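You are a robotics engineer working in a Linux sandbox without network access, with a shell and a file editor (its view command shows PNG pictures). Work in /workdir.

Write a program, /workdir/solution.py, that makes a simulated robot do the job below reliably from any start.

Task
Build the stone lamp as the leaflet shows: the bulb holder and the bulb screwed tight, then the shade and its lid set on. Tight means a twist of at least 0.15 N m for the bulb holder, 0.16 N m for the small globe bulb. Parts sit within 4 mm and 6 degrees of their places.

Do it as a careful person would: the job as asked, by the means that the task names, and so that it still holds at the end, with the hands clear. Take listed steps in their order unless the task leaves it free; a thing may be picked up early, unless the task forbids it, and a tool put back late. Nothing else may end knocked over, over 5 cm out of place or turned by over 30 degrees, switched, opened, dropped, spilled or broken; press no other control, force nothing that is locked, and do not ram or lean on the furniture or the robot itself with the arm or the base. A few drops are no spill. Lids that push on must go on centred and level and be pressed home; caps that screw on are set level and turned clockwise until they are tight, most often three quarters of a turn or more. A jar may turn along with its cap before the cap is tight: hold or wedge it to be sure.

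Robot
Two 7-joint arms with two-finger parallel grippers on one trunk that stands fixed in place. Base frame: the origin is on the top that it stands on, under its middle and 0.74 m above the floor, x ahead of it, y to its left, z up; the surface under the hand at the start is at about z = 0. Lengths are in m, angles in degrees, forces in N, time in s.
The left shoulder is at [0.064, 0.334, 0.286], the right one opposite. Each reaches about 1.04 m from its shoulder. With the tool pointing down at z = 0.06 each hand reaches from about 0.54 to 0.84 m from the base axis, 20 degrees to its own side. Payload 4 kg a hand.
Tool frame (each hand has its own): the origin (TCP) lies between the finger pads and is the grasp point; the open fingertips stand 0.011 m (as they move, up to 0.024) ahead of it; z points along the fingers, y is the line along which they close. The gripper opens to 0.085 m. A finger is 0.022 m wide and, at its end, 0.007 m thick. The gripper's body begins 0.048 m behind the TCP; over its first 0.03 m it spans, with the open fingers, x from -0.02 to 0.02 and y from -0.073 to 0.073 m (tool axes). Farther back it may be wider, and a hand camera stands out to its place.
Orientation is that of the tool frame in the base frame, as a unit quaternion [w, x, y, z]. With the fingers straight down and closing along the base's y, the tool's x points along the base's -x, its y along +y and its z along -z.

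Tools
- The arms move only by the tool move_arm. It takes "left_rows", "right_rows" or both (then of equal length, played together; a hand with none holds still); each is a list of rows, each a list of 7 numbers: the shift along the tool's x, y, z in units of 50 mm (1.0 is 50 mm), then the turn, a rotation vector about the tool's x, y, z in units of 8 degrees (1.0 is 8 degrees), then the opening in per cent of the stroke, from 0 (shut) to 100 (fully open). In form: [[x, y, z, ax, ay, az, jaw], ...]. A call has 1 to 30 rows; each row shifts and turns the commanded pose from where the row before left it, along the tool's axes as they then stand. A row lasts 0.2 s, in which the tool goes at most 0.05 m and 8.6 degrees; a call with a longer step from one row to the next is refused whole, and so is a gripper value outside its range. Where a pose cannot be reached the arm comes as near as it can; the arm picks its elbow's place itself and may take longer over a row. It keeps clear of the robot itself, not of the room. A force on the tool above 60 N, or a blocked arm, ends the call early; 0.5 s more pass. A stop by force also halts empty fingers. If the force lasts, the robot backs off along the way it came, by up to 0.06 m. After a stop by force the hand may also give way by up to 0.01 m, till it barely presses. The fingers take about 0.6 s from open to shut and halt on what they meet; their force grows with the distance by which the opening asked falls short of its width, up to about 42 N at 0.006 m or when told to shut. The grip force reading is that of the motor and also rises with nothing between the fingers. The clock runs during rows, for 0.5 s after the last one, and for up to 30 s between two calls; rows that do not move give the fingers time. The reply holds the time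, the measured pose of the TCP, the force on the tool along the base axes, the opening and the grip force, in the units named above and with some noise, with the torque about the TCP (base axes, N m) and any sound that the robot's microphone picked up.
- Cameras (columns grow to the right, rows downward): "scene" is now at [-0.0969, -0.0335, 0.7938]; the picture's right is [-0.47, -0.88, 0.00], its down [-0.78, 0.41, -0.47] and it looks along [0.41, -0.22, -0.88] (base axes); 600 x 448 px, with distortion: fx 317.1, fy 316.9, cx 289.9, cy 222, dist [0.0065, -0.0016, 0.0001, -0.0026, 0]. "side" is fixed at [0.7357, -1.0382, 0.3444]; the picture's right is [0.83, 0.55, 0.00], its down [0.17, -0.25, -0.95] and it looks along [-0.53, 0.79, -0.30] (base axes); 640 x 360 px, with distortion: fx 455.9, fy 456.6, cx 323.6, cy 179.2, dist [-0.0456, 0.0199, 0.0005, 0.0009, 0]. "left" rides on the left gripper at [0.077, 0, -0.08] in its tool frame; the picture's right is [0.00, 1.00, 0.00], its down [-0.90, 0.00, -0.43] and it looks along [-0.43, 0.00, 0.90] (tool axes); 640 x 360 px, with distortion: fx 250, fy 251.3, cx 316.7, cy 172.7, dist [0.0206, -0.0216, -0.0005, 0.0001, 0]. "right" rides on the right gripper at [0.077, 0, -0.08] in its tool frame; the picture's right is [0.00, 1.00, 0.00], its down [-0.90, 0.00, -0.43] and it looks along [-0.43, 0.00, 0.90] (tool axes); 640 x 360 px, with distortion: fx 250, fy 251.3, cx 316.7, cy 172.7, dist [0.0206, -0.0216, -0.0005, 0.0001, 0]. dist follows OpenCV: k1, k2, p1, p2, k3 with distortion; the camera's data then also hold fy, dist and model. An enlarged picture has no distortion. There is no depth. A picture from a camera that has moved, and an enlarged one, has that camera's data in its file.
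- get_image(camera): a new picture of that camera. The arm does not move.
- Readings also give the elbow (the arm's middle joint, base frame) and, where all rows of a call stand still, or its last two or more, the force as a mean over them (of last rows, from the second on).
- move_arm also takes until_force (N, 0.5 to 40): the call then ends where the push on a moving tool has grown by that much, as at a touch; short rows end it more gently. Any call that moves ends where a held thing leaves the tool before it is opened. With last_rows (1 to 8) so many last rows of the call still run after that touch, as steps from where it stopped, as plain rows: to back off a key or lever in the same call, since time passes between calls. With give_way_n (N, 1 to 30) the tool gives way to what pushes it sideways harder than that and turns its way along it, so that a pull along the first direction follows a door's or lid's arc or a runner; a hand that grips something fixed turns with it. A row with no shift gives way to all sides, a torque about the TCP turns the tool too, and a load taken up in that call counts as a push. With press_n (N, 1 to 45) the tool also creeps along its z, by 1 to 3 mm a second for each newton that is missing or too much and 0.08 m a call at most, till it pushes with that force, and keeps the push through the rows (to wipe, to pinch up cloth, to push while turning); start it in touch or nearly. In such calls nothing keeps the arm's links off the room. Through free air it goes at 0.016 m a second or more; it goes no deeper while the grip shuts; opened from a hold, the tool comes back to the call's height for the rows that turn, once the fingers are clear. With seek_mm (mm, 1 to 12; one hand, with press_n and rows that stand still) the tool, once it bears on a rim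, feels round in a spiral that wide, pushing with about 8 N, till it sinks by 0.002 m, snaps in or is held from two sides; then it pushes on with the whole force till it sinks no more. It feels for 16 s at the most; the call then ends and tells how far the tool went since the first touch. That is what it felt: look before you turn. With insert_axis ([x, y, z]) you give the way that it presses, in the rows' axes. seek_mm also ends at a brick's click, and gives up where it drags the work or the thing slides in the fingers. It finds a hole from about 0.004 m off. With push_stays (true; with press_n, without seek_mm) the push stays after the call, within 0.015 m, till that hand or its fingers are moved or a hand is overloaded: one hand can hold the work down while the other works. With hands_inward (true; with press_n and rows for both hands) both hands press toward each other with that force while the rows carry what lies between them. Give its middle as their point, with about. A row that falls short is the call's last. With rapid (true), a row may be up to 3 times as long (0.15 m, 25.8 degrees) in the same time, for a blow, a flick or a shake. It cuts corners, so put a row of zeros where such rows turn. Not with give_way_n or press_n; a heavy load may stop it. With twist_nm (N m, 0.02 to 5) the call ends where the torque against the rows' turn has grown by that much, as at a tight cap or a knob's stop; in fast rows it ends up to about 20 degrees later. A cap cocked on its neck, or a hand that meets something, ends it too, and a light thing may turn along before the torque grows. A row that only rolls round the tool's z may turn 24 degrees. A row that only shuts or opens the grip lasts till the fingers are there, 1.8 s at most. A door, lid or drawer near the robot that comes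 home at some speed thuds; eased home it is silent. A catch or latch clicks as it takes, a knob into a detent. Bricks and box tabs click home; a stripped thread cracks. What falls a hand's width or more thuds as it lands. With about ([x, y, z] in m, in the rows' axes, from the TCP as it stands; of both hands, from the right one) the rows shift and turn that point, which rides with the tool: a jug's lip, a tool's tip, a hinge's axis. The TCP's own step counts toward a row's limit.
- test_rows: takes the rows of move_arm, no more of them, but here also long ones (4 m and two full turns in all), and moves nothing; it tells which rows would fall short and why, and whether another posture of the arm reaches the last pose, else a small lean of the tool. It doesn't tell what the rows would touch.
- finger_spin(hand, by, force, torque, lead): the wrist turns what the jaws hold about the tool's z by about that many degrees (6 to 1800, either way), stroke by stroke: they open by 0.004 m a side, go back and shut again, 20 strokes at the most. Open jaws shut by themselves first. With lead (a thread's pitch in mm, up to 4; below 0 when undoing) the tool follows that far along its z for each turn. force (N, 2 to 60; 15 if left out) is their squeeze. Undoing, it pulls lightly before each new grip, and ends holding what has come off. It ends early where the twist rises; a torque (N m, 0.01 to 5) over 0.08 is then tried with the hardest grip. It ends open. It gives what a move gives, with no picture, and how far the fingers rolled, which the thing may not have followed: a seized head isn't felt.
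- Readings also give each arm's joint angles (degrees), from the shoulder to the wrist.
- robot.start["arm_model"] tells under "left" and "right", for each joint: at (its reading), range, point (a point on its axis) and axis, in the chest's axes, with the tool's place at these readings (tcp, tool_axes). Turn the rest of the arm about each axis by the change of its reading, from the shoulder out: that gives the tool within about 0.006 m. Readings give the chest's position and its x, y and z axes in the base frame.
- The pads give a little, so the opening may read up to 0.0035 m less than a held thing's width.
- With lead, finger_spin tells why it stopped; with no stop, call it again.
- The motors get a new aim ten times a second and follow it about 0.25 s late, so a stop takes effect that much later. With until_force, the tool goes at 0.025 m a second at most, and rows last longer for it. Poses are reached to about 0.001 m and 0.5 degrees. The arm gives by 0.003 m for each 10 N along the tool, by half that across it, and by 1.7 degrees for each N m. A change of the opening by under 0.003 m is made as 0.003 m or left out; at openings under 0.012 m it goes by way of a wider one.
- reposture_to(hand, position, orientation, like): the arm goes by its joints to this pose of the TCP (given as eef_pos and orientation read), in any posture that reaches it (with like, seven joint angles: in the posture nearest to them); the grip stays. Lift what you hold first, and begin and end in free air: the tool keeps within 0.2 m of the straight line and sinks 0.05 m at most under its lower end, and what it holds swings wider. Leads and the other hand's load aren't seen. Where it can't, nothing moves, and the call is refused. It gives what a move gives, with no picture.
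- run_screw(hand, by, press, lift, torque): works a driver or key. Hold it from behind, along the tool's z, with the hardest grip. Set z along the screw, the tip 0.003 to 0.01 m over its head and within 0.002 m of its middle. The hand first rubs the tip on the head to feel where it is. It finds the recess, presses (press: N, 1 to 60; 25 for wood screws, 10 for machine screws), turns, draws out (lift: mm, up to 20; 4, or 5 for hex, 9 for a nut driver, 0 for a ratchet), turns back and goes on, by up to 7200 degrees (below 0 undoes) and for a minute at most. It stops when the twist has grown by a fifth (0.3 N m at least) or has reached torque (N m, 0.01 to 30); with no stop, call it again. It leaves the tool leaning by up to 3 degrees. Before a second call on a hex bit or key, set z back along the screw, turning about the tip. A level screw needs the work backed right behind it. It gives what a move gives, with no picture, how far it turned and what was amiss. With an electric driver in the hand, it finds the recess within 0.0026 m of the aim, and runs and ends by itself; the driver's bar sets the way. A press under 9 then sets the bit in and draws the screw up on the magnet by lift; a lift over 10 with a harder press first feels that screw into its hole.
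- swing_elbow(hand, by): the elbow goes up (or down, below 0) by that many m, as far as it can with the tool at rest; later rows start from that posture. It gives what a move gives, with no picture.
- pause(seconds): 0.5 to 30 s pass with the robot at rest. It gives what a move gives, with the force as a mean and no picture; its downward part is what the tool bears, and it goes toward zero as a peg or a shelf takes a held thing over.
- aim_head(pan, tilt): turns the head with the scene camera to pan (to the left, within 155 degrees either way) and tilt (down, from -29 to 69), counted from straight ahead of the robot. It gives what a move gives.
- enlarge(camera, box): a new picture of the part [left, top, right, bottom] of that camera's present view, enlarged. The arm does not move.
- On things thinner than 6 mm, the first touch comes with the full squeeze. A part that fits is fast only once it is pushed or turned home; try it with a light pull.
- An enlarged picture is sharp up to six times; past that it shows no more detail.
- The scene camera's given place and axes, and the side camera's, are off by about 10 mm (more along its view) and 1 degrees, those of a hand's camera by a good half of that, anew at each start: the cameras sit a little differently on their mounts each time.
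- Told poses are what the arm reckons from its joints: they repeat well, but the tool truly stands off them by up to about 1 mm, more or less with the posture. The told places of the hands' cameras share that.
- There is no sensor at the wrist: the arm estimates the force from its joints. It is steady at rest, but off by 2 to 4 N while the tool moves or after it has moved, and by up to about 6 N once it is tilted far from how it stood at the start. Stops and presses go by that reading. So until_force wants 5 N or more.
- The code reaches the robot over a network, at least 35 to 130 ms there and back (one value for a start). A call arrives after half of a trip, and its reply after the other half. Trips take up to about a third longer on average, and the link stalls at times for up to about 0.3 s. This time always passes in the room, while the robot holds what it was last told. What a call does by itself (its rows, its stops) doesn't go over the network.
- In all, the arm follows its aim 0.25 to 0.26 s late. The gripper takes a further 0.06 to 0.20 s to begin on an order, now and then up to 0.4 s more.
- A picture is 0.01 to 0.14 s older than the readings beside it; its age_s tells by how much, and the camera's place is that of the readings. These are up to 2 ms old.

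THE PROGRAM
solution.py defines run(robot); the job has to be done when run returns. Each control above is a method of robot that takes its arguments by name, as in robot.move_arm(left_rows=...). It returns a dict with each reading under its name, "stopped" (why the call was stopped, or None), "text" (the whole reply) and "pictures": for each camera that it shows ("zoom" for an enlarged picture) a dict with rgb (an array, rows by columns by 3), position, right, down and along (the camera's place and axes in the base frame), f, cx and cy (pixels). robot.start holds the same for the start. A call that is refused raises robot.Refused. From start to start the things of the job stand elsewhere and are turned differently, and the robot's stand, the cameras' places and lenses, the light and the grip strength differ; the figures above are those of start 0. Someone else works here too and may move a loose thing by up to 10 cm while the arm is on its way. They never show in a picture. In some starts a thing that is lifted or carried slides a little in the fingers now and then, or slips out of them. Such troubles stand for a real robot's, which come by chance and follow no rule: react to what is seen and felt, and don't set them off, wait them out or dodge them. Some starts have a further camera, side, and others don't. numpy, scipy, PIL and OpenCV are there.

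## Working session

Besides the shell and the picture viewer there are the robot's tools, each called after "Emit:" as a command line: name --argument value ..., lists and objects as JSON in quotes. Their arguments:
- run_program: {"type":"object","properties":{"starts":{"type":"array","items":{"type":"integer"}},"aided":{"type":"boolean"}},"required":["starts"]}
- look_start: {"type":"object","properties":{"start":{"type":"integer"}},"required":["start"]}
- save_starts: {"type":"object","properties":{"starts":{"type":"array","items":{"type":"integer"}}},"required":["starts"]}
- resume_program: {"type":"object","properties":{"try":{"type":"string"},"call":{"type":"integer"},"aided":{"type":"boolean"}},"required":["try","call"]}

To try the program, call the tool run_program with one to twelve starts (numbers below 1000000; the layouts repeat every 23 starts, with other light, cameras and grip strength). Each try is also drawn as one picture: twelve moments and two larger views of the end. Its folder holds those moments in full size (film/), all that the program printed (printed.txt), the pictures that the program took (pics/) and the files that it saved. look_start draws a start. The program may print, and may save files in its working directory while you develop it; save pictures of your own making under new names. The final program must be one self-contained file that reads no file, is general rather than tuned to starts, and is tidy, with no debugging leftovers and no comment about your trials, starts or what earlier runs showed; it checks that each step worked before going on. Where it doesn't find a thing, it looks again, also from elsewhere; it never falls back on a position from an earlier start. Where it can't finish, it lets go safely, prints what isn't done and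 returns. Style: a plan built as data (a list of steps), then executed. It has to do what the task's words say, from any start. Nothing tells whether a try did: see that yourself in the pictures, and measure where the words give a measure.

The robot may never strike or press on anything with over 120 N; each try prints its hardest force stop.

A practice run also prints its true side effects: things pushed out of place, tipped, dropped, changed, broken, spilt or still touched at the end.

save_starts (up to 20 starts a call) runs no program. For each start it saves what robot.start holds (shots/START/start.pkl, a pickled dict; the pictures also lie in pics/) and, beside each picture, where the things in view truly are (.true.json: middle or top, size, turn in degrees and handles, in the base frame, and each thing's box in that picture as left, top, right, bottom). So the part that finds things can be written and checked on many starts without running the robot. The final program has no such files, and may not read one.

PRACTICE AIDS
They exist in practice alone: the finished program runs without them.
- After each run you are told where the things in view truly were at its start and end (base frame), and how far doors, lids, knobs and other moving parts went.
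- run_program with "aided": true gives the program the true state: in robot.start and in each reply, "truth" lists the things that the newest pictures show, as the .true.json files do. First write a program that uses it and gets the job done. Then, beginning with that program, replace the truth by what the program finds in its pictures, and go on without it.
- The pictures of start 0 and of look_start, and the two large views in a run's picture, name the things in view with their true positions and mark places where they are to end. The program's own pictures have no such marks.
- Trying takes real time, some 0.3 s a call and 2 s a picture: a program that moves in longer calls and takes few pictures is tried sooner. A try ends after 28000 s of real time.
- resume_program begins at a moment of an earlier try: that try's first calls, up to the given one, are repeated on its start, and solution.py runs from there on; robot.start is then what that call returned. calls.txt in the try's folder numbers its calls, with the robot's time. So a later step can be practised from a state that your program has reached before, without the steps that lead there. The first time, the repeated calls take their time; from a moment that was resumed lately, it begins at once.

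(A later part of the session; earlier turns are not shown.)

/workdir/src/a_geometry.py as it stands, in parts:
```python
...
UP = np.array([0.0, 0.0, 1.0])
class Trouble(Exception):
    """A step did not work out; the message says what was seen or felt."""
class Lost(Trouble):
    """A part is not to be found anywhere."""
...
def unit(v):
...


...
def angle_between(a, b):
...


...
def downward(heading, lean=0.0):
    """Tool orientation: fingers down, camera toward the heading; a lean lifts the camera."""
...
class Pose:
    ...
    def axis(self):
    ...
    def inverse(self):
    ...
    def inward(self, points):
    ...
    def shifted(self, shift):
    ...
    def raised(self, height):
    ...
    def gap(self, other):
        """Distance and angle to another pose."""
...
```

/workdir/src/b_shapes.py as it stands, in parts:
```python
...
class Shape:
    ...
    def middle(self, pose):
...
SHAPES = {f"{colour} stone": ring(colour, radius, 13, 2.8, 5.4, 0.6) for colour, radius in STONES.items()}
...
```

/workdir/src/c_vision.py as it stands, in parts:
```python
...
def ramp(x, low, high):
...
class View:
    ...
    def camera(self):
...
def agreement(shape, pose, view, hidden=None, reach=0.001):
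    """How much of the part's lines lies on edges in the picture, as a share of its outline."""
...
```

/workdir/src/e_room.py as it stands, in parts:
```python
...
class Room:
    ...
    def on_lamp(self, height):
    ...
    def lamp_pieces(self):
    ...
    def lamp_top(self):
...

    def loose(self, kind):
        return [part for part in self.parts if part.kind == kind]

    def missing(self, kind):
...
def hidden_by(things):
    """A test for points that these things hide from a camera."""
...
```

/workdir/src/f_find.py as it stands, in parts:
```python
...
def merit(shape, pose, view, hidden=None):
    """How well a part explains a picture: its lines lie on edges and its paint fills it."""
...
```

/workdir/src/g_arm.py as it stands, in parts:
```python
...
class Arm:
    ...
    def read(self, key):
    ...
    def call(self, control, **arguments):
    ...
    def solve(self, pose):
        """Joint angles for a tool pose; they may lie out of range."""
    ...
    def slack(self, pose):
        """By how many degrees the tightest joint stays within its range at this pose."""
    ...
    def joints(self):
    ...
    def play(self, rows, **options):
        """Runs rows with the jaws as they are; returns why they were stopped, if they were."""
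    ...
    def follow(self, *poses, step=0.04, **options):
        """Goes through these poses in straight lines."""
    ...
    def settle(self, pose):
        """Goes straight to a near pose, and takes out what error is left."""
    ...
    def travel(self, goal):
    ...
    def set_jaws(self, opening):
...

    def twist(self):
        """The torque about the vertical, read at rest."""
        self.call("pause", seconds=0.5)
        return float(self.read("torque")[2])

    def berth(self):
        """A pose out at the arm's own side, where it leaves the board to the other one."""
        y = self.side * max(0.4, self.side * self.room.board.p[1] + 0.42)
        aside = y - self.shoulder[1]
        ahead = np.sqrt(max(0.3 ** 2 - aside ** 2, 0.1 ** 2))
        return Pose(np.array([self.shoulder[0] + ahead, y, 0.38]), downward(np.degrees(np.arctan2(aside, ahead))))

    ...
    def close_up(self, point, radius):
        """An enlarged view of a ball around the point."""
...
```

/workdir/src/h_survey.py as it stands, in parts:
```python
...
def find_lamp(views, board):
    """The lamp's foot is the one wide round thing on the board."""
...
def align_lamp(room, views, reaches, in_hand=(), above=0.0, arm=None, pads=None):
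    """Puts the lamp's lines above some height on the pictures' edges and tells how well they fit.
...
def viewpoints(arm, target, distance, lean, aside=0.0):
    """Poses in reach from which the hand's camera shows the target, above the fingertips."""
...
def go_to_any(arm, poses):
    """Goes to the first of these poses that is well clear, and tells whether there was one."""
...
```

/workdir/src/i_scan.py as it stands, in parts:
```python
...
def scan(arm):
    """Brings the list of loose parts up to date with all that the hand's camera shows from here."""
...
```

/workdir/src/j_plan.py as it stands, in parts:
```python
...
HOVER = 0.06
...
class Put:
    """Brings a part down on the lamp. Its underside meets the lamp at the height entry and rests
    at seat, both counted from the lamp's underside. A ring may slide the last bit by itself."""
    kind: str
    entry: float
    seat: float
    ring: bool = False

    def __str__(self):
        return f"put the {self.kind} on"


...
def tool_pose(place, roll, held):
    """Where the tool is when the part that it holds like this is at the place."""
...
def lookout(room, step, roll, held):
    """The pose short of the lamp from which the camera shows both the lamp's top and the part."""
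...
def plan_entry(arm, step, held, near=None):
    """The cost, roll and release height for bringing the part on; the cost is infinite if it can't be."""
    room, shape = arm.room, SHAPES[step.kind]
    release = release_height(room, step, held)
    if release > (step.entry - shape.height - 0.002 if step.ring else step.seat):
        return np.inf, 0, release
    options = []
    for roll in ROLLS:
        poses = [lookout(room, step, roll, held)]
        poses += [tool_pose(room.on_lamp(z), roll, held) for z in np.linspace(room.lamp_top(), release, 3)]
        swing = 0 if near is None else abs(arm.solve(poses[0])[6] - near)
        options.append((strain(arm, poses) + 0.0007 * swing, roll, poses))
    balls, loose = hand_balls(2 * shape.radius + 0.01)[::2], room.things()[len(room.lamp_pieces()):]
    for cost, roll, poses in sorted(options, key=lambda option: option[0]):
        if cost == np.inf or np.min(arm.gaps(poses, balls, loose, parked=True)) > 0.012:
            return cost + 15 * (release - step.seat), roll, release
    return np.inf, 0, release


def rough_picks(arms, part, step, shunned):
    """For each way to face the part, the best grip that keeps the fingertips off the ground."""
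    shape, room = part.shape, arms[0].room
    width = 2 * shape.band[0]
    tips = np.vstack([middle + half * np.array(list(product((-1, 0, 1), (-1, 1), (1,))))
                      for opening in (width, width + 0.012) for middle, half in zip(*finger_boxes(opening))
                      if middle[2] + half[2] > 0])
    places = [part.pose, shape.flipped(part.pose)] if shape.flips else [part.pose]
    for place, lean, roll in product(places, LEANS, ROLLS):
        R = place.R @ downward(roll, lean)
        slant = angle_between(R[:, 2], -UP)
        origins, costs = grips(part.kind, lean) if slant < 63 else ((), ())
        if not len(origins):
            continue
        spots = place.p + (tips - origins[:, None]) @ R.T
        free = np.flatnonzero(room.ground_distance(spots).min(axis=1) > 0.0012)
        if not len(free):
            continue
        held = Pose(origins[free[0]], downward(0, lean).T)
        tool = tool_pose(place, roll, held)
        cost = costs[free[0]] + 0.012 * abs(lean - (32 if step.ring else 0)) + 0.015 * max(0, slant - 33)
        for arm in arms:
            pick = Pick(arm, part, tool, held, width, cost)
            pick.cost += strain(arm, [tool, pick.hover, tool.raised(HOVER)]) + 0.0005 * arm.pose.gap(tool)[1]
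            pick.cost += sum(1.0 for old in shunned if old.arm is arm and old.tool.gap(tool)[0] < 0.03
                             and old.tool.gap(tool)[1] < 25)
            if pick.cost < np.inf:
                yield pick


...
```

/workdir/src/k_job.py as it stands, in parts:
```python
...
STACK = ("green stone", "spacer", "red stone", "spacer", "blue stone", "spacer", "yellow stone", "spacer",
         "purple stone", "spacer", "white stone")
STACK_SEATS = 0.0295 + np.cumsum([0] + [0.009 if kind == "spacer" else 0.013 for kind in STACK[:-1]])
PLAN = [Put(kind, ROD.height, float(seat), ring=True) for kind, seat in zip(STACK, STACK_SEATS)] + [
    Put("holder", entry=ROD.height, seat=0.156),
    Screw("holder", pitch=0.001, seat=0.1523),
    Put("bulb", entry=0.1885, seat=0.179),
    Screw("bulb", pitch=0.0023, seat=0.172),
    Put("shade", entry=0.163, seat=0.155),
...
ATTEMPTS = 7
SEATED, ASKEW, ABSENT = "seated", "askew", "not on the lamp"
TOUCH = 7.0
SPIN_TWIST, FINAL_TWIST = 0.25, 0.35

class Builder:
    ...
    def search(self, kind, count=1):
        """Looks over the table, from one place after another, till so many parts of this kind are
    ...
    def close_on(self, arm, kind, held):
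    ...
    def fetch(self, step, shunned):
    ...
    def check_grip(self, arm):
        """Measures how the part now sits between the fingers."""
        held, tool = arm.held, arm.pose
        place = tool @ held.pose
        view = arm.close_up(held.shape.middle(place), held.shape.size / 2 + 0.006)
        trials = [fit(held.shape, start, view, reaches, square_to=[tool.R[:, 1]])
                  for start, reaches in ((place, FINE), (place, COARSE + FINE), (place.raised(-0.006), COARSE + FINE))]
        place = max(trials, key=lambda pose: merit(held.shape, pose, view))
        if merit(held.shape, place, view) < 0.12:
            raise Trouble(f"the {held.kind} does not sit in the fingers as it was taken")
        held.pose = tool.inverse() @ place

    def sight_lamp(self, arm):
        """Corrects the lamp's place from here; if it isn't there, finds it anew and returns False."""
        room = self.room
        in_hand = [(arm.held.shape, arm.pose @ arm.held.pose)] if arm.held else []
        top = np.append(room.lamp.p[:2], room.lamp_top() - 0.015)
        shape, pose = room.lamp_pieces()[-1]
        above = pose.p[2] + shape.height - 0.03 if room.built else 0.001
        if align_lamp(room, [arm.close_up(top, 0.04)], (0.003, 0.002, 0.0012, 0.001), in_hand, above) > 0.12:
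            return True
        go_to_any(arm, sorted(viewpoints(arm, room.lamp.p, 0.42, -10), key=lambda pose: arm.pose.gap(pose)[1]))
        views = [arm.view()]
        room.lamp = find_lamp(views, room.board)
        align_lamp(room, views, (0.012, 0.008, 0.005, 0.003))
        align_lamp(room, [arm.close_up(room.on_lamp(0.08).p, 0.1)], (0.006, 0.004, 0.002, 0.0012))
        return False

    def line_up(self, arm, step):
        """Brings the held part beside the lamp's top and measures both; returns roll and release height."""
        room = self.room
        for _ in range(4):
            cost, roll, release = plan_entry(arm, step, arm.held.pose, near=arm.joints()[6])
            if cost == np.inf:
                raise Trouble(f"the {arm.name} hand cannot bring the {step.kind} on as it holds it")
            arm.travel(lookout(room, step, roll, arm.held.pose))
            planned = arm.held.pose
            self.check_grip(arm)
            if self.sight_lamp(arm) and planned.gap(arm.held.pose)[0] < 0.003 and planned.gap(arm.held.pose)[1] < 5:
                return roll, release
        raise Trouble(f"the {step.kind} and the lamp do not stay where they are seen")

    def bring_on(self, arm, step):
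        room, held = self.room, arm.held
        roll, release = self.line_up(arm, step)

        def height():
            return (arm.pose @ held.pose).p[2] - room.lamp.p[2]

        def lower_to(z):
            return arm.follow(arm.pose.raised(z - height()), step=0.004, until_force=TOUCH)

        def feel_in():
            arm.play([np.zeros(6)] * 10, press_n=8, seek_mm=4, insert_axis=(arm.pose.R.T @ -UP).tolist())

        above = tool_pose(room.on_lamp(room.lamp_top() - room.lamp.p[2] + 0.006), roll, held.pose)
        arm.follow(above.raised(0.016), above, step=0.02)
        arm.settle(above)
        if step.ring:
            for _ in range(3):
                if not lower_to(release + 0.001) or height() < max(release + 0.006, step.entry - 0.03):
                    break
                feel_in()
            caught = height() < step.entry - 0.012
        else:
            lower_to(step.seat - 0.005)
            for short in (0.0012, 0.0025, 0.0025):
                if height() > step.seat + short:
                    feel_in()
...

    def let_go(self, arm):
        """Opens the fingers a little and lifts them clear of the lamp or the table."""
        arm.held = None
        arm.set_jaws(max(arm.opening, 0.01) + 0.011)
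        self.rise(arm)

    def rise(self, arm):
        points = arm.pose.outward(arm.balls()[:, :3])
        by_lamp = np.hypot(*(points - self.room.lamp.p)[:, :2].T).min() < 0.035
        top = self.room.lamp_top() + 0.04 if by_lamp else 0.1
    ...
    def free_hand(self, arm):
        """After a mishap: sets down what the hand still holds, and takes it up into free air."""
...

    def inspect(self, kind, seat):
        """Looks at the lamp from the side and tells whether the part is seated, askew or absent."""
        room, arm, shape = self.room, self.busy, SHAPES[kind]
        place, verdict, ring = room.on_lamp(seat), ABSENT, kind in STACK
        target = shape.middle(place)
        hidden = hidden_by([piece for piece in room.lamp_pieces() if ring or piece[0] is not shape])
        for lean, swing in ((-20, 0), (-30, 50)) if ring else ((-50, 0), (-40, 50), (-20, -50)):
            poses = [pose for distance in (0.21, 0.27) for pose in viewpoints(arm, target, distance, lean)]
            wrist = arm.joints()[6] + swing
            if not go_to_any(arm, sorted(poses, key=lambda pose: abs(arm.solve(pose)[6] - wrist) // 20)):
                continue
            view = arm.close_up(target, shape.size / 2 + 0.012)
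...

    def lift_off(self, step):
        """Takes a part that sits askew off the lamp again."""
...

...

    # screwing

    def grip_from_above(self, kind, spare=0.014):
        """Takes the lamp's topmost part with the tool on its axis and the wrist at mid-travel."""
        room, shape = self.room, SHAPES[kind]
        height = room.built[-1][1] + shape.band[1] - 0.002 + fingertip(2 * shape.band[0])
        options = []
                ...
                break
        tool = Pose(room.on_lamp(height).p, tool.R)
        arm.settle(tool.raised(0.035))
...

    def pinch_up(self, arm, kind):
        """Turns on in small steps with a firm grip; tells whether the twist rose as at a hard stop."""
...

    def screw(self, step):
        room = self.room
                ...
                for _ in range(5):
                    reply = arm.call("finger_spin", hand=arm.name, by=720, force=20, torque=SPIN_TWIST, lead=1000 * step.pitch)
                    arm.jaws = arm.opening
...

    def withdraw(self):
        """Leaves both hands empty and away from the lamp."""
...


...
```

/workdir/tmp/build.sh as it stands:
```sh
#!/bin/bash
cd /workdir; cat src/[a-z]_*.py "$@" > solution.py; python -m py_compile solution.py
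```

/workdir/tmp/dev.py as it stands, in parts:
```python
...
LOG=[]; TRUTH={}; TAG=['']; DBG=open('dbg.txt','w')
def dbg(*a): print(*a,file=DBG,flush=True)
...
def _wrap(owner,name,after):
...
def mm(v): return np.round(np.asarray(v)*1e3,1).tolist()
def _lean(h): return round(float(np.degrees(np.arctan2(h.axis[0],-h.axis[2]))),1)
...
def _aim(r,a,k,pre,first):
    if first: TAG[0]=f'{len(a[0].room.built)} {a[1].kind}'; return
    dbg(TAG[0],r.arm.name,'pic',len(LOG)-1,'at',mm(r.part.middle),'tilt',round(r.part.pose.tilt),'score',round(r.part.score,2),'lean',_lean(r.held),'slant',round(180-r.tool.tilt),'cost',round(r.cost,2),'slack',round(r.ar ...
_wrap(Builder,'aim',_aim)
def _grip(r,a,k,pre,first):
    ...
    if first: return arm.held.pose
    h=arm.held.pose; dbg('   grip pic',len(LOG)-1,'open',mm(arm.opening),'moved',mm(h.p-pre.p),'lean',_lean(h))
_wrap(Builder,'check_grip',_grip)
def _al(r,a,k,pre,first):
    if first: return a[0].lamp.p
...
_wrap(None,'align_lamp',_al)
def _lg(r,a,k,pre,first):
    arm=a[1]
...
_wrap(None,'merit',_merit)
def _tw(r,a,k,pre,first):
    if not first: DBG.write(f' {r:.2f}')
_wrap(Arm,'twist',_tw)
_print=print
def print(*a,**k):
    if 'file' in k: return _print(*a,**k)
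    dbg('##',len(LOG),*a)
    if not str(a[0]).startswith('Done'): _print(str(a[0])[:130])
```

```bash
cd /workdir && for r in 027_start0 027_start1 027_start2; do grep "lamp pic" runs/$r/dbg.txt | awk '{printf "%s ", $NF}'; echo; done; cat tmp/t1.py | head -40; cat tmp/load.py
```

```text
0.38 0.42 0.47 0.52 0.49 0.45 0.42 0.44 0.43 0.44 0.44 0.45 0.55 0.53 0.52 0.57 0.36 0.28 0.39 0.54 0.81 0.5 
0.41 0.46 0.59 0.52 0.48 0.44 0.44 0.52 0.48 0.56 0.53 0.6 0.4 0.42 0.53 0.79 0.79 0.5 
0.39 0.47 0.55 0.52 0.52 0.48 0.47 0.51 0.42 0.55 0.52 0.51 0.59 0.39 0.31 0.33 0.39 0.4 0.14 0.13 0.21 0.74 0.49 
import sys,time; sys.path.insert(0,'tmp')
from load import load,img
for f in ('a_geometry','b_shapes','c_vision','d_hand','e_room','f_find','g_arm','h_survey','i_scan','j_plan','k_job'): exec(open(f'src/{f}.py').read())
def things(l):
    T=l['truth']; return T['things'] if isinstance(T,dict) else T
def kind(n): return {'brass spacer':'spacer','bulb holder':'holder','small globe bulb':'bulb','amber lamp shade':'shade','brass shade lid':'lid','lamp base':'base'}.get(n,n.replace(' disc',''))
def toolpose(l):
    h=l['cam']; q=l['st'][h+'_orientation']; return Pose(np.array(l['st'][h+'_eef_pos']),Rotation.from_quat([*q[1:],q[0]]).as_matrix())
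def view(l,grey,mount=None):
    p=dict(l['pic']); p['rgb']=img(l)[...,::-1]
    if l['cam']=='scene': return View(p,grey)
    return View(p,grey,mount,toolpose(l),l['st'][l['cam']+'_opening'])
def greyof(L,h):
    l=[l for l in L if l['tag']=='tile' and l['cam']==h]
    px=np.vstack([img(k)[::4,::4,::-1].reshape(-1,3) for k in l]).astype(float)
    lg=np.log(px+6); m=(np.abs(lg[:,0]-lg[:,2])<.2)&(px[:,1]>55)&(px[:,1]<150)
    return np.median(px[m],0)
def draw(v,shape,pose,im=None,col=None):
    im=np.clip(v.rgb[...,::-1]*1.2,0,255).astype('u1').copy() if im is None else im
    P,A,O=shape.lines(pose.inward(v.camera.p),shape.radius/10); P=pose.outward(P); s=v.shows(P)
    for q,o in zip(v.project(P)[s],O[s]): cv2.circle(im,(int(round(q[0]*16)),int(round(q[1]*16))),20,col or ((0,255,0) if o else (255,0,255)),-1,cv2.LINE_AA,4)
    return im
def sheet(ims,cols,out='tmp/a.png'):
    while len(ims)%cols: ims.append(ims[0]*0)
    cv2.imwrite(out,np.vstack([np.hstack(ims[i:i+cols]) for i in range(0,len(ims),cols)]))
import pickle
def U(x): return None if x is None else Pose(*x)
def state(run,name='state.pkl'):
    S=pickle.load(open(f'{run}/{name}','rb')); room=Room(); room.board,room.leaflet,room.lamp=U(S['board']),U(S['leaflet']),U(S['lamp'])
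    room.built=S['built']; room.parts=[Part(k,U(p),s) for k,p,s in S['parts']]
    arms=[Arm(None,S['readings'],room,n) for n in ('left','right')]; arms[0].other,arms[1].other=arms[::-1]
    for a in arms: a.mount=U(S['arms'][a.name]['mount']); a.grey=S['arms'][a.name]['grey']
    return room,{a.name:a for a in arms}
def av(l,arms): return view(l,arms[l['cam']].grey,arms[l['cam']].mount)
def sq(im,n): 
    s=n/max(im.shape[:2]); o=np.zeros((n,n,3),'u1'); r=cv2.resize(im,None,fx=s,fy=s,interpolation=cv2.INTER_AREA)[:n,:n]; o[:r.shape[0],:r.shape[1]]=r; return o
def suggest(shape,obs,reach=.001,name=''):
    """obs: list of (pose, view, hidden). prints per-corner corrections"""
    n=len(shape.corners); A=[];B=[];W=[]
    for pose,v,hid in obs:
import pickle,glob,cv2,numpy as np
from scipy.spatial.transform import Rotation as Rot
def load(run):
    L=pickle.load(open(run+'/log.pkl','rb'))
    fs=[f for f in sorted(glob.glob(run+'/pics/*.png'),key=lambda f:int(f.split('/')[-1].split('_')[0])) if '/000_' not in f]
    assert len(fs)==len(L),(len(fs),len(L))
    for l,f in zip(L,fs): l['file']=f
    return L
def img(l): return cv2.imread(l['file'])
def proj(p,P):
    d=P-p['position']; z=d@p['along']; return np.stack([p['cx']+p['f']*(d@p['right'])/z,p['cy']+p['f']*(d@p['down'])/z],-1)
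def rect(l,O,A,B,ar,br,res,grid=10):
    a=np.arange(ar[0],ar[1],res); b=np.arange(br[1],br[0],-res)
    P=np.array(O)+a[None,:,None]*1e-3*np.array(A)+b[:,None,None]*1e-3*np.array(B)
    uv=proj(l['pic'],P).astype('f4'); im=cv2.remap(img(l),uv[...,0],uv[...,1],cv2.INTER_CUBIC)
    im=(255*(im/255.)**.7).astype('u1'); ov=im.copy()
    for v in range(int(np.ceil(ar[0]/grid))*grid,int(ar[1]),grid):
        x=int(round((v-ar[0])/res)); cv2.line(ov,(x,0),(x,len(b)),(255,255,0) if v else (0,0,255),1); cv2.putText(im,str(v),(x+1,10),0,.33,(0,0,255),1); cv2.putText(ov,str(v),(x+1,10),0,.33,(0,0,255),1)
    for v in range(int(np.ceil(br[0]/grid))*grid,int(br[1]),grid):
        y=int(round((br[1]-v)/res)); cv2.line(ov,(0,y),(len(a),y),(255,255,0) if v else (0,0,255),1); cv2.putText(im,str(v),(0,y-1),0,.33,(0,0,255),1);cv2.putText(ov,str(v),(0,y-1),0,.33,(0,0,255),1)
    return cv2.addWeighted(im,.7,ov,.3,0)
```

```bash
cd /workdir && python3 - <<'E'
import re
p='src/k_job.py'; s=open(p).read()
def rep(a,b,new):
    global s
    i=s.index(a); j=s.index(b,i); s=s[:i]+new+s[j:]
s=s.replace('float(seat), ring=True)','float(seat), lean=32, ring=True)').replace('Put("bulb", entry=0.1885, seat=0.179)','Put("bulb", entry=0.1885, seat=0.179, lean=-45)')
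s=s.replace('SPIN_TWIST, FINAL_TWIST = 0.25, 0.35','HOLD_DOWN = 15.0\nTIGHT_TWIST, STOP_TWIST = 0.25, 0.36')
rep('        place = max(trials, key=lambda pose: merit(held.shape','        held.pose = tool.inverse()','''        place = max(trials, key=lambda pose: agreement(held.shape, pose, view))
        if agreement(held.shape, place, view) < 0.15:
            raise Trouble(f"the {held.kind} does not sit in the fingers as it was taken")
''')
rep('    def sight_lamp','    def let_go','''    def sight_lamp(self, arm):
        """Corrects the lamp's place from here and tells how well it fits. A view from the side
        tells too little of how far away it is, and leaves that as it was."""
        room, before, trials = self.room, self.room.lamp, []
        in_hand = [(arm.held.shape, arm.pose @ arm.held.pose)] if arm.held else []
        top = np.append(room.lamp.p[:2], room.lamp_top() - 0.015)
        shape, pose = room.lamp_pieces()[-1]
        above = pose.p[2] + shape.height - 0.03 if room.built else 0.001
        view = arm.close_up(top, 0.04)
        for coarse in ((), (0.008, 0.005)):
            score = align_lamp(room, [view], coarse + (0.003, 0.002, 0.0012, 0.001), in_hand, above)
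            trials.append((score - 0.02 * len(coarse), room.lamp.p - before.p))
            room.lamp = before
        score, shift = max(trials, key=lambda trial: trial[0])
        away = unit((top - view.camera.p) * [1, 1, 0])
        if score > FAINT_LAMP:
            room.lamp = before.shifted(shift - away * (shift @ away) * ramp(angle_between(view.camera.p - top, UP), 50, 65))
        return score

    def relocate_lamp(self, arm):
        """Looks down on the lamp; if it is not where it was, finds it anew from higher up."""
        room = self.room

        def look_down(distance, swing):
            poses = viewpoints(arm, np.append(room.lamp.p[:2], room.lamp_top()), distance, -10)
            wrist = arm.joints()[6] + swing
            go_to_any(arm, sorted(poses, key=lambda pose: abs(arm.solve(pose)[6] - wrist)))

        for enough, swing in ((PLAIN_LAMP, 0), (PLAIN_LAMP, 70), (FAINT_LAMP, -140)):
            look_down(0.22, swing)
            if self.sight_lamp(arm) > enough:
                return
            look_down(0.32, 0)
            views = [arm.view()]
            room.lamp = find_lamp(views, room.board)
            align_lamp(room, views, (0.012, 0.008, 0.005, 0.003))
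        raise Trouble("the lamp is not to be made out")

    def line_up(self, arm, step):
        """Brings the held part beside the lamp's top and measures both; returns roll and release height."""
        room, enough = self.room, PLAIN_LAMP
        if arm.held.pose.axis[0] < -0.35:
            self.relocate_lamp(arm)
        for _ in range(5):
            cost, roll, release = plan_entry(arm, step, arm.held.pose, near=arm.joints()[6])
            if cost == np.inf:
                raise Trouble(f"the {arm.name} hand cannot bring the {step.kind} on as it holds it")
            arm.travel(lookout(room, step, roll, arm.held.pose))
            planned = arm.held.pose
            self.check_grip(arm)
            if self.sight_lamp(arm) < enough:
                self.relocate_lamp(arm)
                enough = FAINT_LAMP
            elif planned.gap(arm.held.pose)[0] < 0.003 and planned.gap(arm.held.pose)[1] < 5:
                return roll, release
        raise Trouble(f"the {step.kind} and the lamp do not stay where they are seen")

    def lower(self, arm, step, roll, release):
        """Lowers the held part, feeling its way where it bears early; tells whether the lamp has it."""
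        room, held = self.room, arm.held

        def height():
            return (arm.pose @ held.pose).p[2] - room.lamp.p[2]

        def centred():
            return np.linalg.norm(((arm.pose @ held.pose).p - room.lamp.p)[:2]) < 0.0075

        def lower_to(z):
            return arm.follow(arm.pose.raised(z - height()), step=0.004, until_force=TOUCH)

        def feel_in():
            arm.play([np.zeros(6)] * 10, press_n=8, seek_mm=4, insert_axis=(arm.pose.R.T @ -UP).tolist())

        above = tool_pose(room.on_lamp(room.lamp_top() - room.lamp.p[2] + 0.006), roll, held.pose)
        arm.follow(above.raised(0.016), above, step=0.02)
        arm.settle(above)
        if step.ring:
            for _ in range(3):
                if not centred() or not lower_to(release + 0.001) or height() < max(release + 0.006, step.entry - 0.03):
                    break
                feel_in()
            return centred() and height() < step.entry - 0.012
        lower_to(step.seat - 0.006)
        for short in (0.0012, 0.0025, 0.0025):
            if centred() and height() > step.seat + short:
                feel_in()
        return centred() and -0.005 < height() - step.seat < 0.004

    def bring_on(self, arm, step):
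        for _ in range(3):
            if self.lower(arm, step, *self.line_up(arm, step)):
                arm.follow(arm.pose.raised(0 if step.ring else 0.001))
                self.let_go(arm)
                return
            self.rise(arm)
            self.relocate_lamp(arm)
        raise Trouble(f"the {step.kind} does not go on")

''')
rep('        for _ in range(3):\n            arm.travel(Pose(room.on_lamp(height + HOVER)','        tool = Pose(room.on_lamp(height).p, tool.R)','''        for enough in (PLAIN_LAMP, FAINT_LAMP):
            arm.travel(Pose(room.on_lamp(height + HOVER).p, tool.R))
            if self.sight_lamp(arm) > enough:
                break
            self.relocate_lamp(arm)
        arm.travel(Pose(room.on_lamp(height + HOVER).p, tool.R))
''')
rep('    def pinch_up','    def screw(','''    def stroke(self, arm, **options):
        """Turns clockwise by a few small steps; returns the mean twist after them."""
        twists = []
        for _ in range(6):
            arm.play([[0, 0, 0, 0, 0, 0.3]], **options)
            twists.append(arm.read("torque")[2])
        return float(np.mean(twists[1:]))

    def pinch_up(self, arm, kind):
        """Turns on in short strokes, pressing the lamp down so that it does not turn along, till
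        the part meets its stop and the fingers slip on it; tells whether it is tight."""
        start, width, twists = arm.pose, 2 * SHAPES[kind].band[0], []
        arm.jaws = width + 0.01
        idle = np.mean([self.stroke(arm) for _ in range(2)])
        while len(twists) < 2 or len(twists) < 14 and min(twists[-2:]) < STOP_TWIST:
            arm.follow(Pose(start.p, arm.pose.R), start)
            arm.set_jaws(0)
            if abs(arm.opening - width) > 0.005:
                raise Trouble(f"the {kind} is not between the fingers")
            arm.play([np.zeros(6)] * 4, press_n=HOLD_DOWN, push_stays=True)
            twists.append(self.stroke(arm, press_n=HOLD_DOWN, push_stays=True) - idle)
            arm.set_jaws(width + 0.01)
        return np.mean(twists[-2:]) >= TIGHT_TWIST

''')
s=s.replace('torque=SPIN_TWIST','torque=TIGHT_TWIST')
s=s.replace('''                self.rise(arm)
                if tight and self.inspect(step.kind, step.seat) is SEATED:
                    room.built[-1] = step.kind, step.seat
                    return
''','''                self.rise(arm)
                if tight and self.inspect(step.kind, step.seat) is SEATED:
                    room.built[-1] = step.kind, step.seat
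                    return
''')
s=s.replace('TOUCH = 7.0','PLAIN_LAMP, FAINT_LAMP = 0.24, 0.12\nTOUCH = 7.0')
open(p,'w').write(s)
p='src/g_arm.py'; s=open(p).read()
rep('    def twist(self)','    def berth','')
open(p,'w').write(s)
p='src/j_plan.py'; s=open(p).read()
s=s.replace('''at seat, both counted from the lamp's underside. A ring may slide the last bit by itself."""
    kind: str
    entry: float
    seat: float
''','''at seat, both counted from the lamp's underside. It is best held with this lean between the
    pads. A ring may slide the last bit by itself."""
    kind: str
    entry: float
    seat: float
    lean: float = 0.0
''')
s=s.replace('abs(lean - (32 if step.ring else 0))','abs(lean - step.lean)')
s=s.replace('''    if release > (step.entry - shape.height - 0.002 if step.ring else step.seat):
''','''    thread_hidden = step.kind == "bulb" and held.axis[0] > 0.15
    if thread_hidden or release > (step.entry - shape.height - 0.002 if step.ring else step.seat):
''')
open(p,'w').write(s)
p='tmp/dev.py'; s=open(p).read()
rep('def _tw(','_print=print','''def _tw(r,a,k,pre,first):
    if not first: DBG.write(f' {r:.2f}')
_wrap(Builder,'stroke',_tw)
def _sl(r,a,k,pre,first):
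    if first: return a[0].room.lamp.p
    dbg('   lamp pic',len(LOG)-1,'moved',mm((a[0].room.lamp.p-pre)[:2]),'score',round(r,2),terr('base',a[0].room.lamp.p,2))
_wrap(Builder,'sight_lamp',_sl)
def _lw(r,a,k,pre,first):
    if not first and not r: dbg('   NOT CAUGHT',mm((a[1].pose@a[1].held.pose).p-a[0].room.lamp.p))
_wrap(Builder,'lower',_lw)
def terr(kind,p,n=3,pose=None):
    T=LOG[-1]['truth']; T=T['things'] if isinstance(T,dict) else T
    key={'lid':'lid','shade':'lamp shade','bulb':'globe','base':'lamp base'}.get(kind,kind)
    T=[x for x in T or [] if key in x['name']]
    if not T: return ''
    x=min(T,key=lambda x:np.linalg.norm(np.array(x['centre'])-p))
    return f"err {mm((p-x['centre'])[:n])}"+('' if pose is None else f" tilt {pose.tilt:.0f}/{x.get('tilt')}")
''')
rep("def _al(",'def _lg(','')
s=s.replace("'moved',mm(h.p-pre.p),'lean',_lean(h))","'moved',mm(h.p-pre.p),'lean',_lean(h),terr(arm.held.kind,arm.held.shape.middle(arm.pose@h),3,arm.pose@h))")
s=s.replace("'slack',round(r.arm.slack(r.tool)))","'slack',round(r.arm.slack(r.tool)),terr(r.part.kind,r.part.middle,3,r.part.pose))")
open(p,'w').write(s)
E
tmp/build.sh tmp/dev.py
```

```text
(no output)
```

```bash
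cd /workdir && python3 - <<'E'
p='src/k_job.py'; s=open(p).read()
def rep(a,b,new):
    global s
    i=s.index(a); j=s.index(b,i); s=s[:i]+new+s[j:]
rep('    def screw(','    def withdraw','''    def turn_home(self, step):
        """Spins the topmost part down and pinches it up; tells whether it ended tight."""
        arm, tight = self.grip_from_above(step.kind), False
        for _ in range(5):
            reply = arm.call("finger_spin", hand=arm.name, by=720, force=20, torque=TIGHT_TWIST, lead=1000 * step.pitch)
            tight = bool(reply["stopped"]) and self.pinch_up(arm, step.kind)
            if tight:
                break
        arm.jaws = arm.opening
        self.rise(arm)
        return tight

    def screw(self, step):
        room, put = self.room, PLAN[PLAN.index(step) - 1]
        for _ in range(4):
            try:
                tight = self.turn_home(step)
            except Trouble as trouble:
                print(f"Trying again to {step}: {trouble}.")
                self.free_hand(self.busy)
                tight = False
            room.built.pop()
            self.relocate_lamp(self.busy)
            down = self.inspect(step.kind, step.seat)
            if down is SEATED:
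                room.built.append((step.kind, step.seat))
                if tight:
                    return
            elif down is ASKEW or self.inspect(put.kind, put.seat) is not ABSENT:
                room.built.append((put.kind, put.seat))
            else:
                room.to_build.insert(0, put.kind)
                self.put(put)
            print(f"Trying again to {step}: it is not {'down on its seat' if tight else 'tight'}.")
        raise Trouble("it did not work in several attempts")

''')
open(p,'w').write(s)
E
tmp/build.sh tmp/dev.py
```

```text
(no output)
```

```bash
cd /workdir && python3 - <<'E'
p='src/k_job.py'; s=open(p).read()
def rep(a,b,new):
    global s
    i=s.index(a); j=s.index(b,i); s=s[:i]+new+s[j:]
s=s.replace('''                arm.follow(arm.pose.raised(0 if step.ring else 0.001))
''','''                arm.follow(arm.pose.raised(0 if step.ring else 0.001))
                self.room.build(step.kind, step.seat)
''')
rep('    def inspect(','        for lean, swing in','''    def inspect(self):
        """Looks at the lamp from the side and tells whether its last part is seated, askew or absent."""
        arm, (*below, (shape, place)) = self.busy, self.room.lamp_pieces()
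        verdict, ring = ABSENT, self.room.built[-1][0] in STACK
        target, hidden = shape.middle(place), hidden_by(below)
''')
rep('    def lift_off(','    # screwing','''    def gone_astray(self):
        """Looks for the lamp's last part on the table; if it is there, it counts as loose again."""
        room, kind = self.room, self.room.built[-1][0]
        room.to_build.insert(0, kind)
        if self.search(kind, room.to_build.count(kind)):
            room.built.pop()
            return True
        room.to_build.remove(kind)
        return False

    def lift_off(self, step):
        """Takes a part that sits askew off the lamp again."""
        room = self.room
        arm = self.grip_from_above(step.kind, 0.024, 0.004)
        self.close_on(arm, step.kind, Pose(arm.pose.inward(room.on_lamp(step.seat + 0.004).p), downward(0).T))
        room.to_build.insert(0, room.built.pop()[0])
        self.rise(arm)
        return arm

    def put(self, step):
        room, shunned, below = self.room, [], len(self.room.built)
        for _ in range(ATTEMPTS):
            taken = felt_on = False
            try:
                arm = self.lift_off(step) if len(room.built) > below else self.fetch(step, shunned)
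                taken = True
                self.bring_on(arm, step)
                felt_on = True
            except Lost:
                raise
            except Trouble as trouble:
                print(f"Trying again to {step}: {trouble}.")
                self.free_hand(self.busy)
                scan(self.busy)
                if taken and len(room.built) == below and room.missing(step.kind) > 0:
                    room.build(step.kind, step.seat)
            if len(room.built) == below:
                continue
            verdict = self.inspect()
            if verdict is ABSENT or verdict is ASKEW and step.ring:
                if not self.gone_astray():
                    if felt_on or verdict is ASKEW:
                        return
                    raise Lost(f"the {step.kind} is nowhere to be seen")
            if verdict is SEATED:
                return
            print(f"Trying again to {step}: it is {verdict}.")
        raise Trouble("it did not work in several attempts")

''')
s=s.replace('def grip_from_above(self, kind, spare=0.014):','def grip_from_above(self, kind, spare=0.014, higher=0.0):').replace('height = room.built[-1][1] + shape.band[1] - 0.002','height = room.built[-1][1] + higher + shape.band[1] - 0.002')
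rep('            room.built.pop()\n            self.relocate','        raise Trouble("it did not work in several attempts")\n\n    def withdraw','''            room.built[-1] = step.kind, step.seat if tight else put.seat
            self.relocate_lamp(self.busy)
            verdict = self.inspect()
            if tight and verdict is SEATED:
                return
            print(f"Trying again to {step}: it is not {'down on its seat' if tight else 'tight'}.")
            room.built[-1] = put.kind, put.seat
            if verdict is ABSENT and self.gone_astray():
                self.put(put)
''')
open(p,'w').write(s)
p='src/e_room.py'; s=open(p).read()
s=s.replace('''    def loose(self, kind):''','''    def build(self, kind, height):
        self.built.append((kind, height))
        self.to_build.remove(kind)

    def loose(self, kind):''')
open(p,'w').write(s)
E
tmp/build.sh tmp/dev.py; sed -n '/def inspect/,/return verdict/p' src/k_job.py
```

```text
    def inspect(self):
        """Looks at the lamp from the side and tells whether its last part is seated, askew or absent."""
        arm, (*below, (shape, place)) = self.busy, self.room.lamp_pieces()
        verdict, ring = ABSENT, self.room.built[-1][0] in STACK
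        target, hidden = shape.middle(place), hidden_by(below)
        for lean, swing in ((-20, 0), (-30, 50)) if ring else ((-50, 0), (-40, 50), (-20, -50)):
            poses = [pose for distance in (0.21, 0.27) for pose in viewpoints(arm, target, distance, lean)]
            wrist = arm.joints()[6] + swing
            if not go_to_any(arm, sorted(poses, key=lambda pose: abs(arm.solve(pose)[6] - wrist) // 20)):
                continue
            view = arm.close_up(target, shape.size / 2 + 0.012)
            starts = [(place, FINE), (place, COARSE[1:] + FINE)] + [(place.raised(0.007), COARSE + FINE)] * (not ring)
            pose = max((fit(shape, start, view, reaches, hidden=hidden) for start, reaches in starts),
                       key=lambda pose: merit(shape, pose, view, hidden))
            if merit(shape, pose, view, hidden) > 0.13:
                off = np.linalg.norm(np.cross(shape.middle(pose) - target, unit(target - view.camera.p)))
                if off < 0.0033 and (ring or pose.tilt < 4.5):
                    return SEATED
                verdict = ASKEW
        return verdict
```

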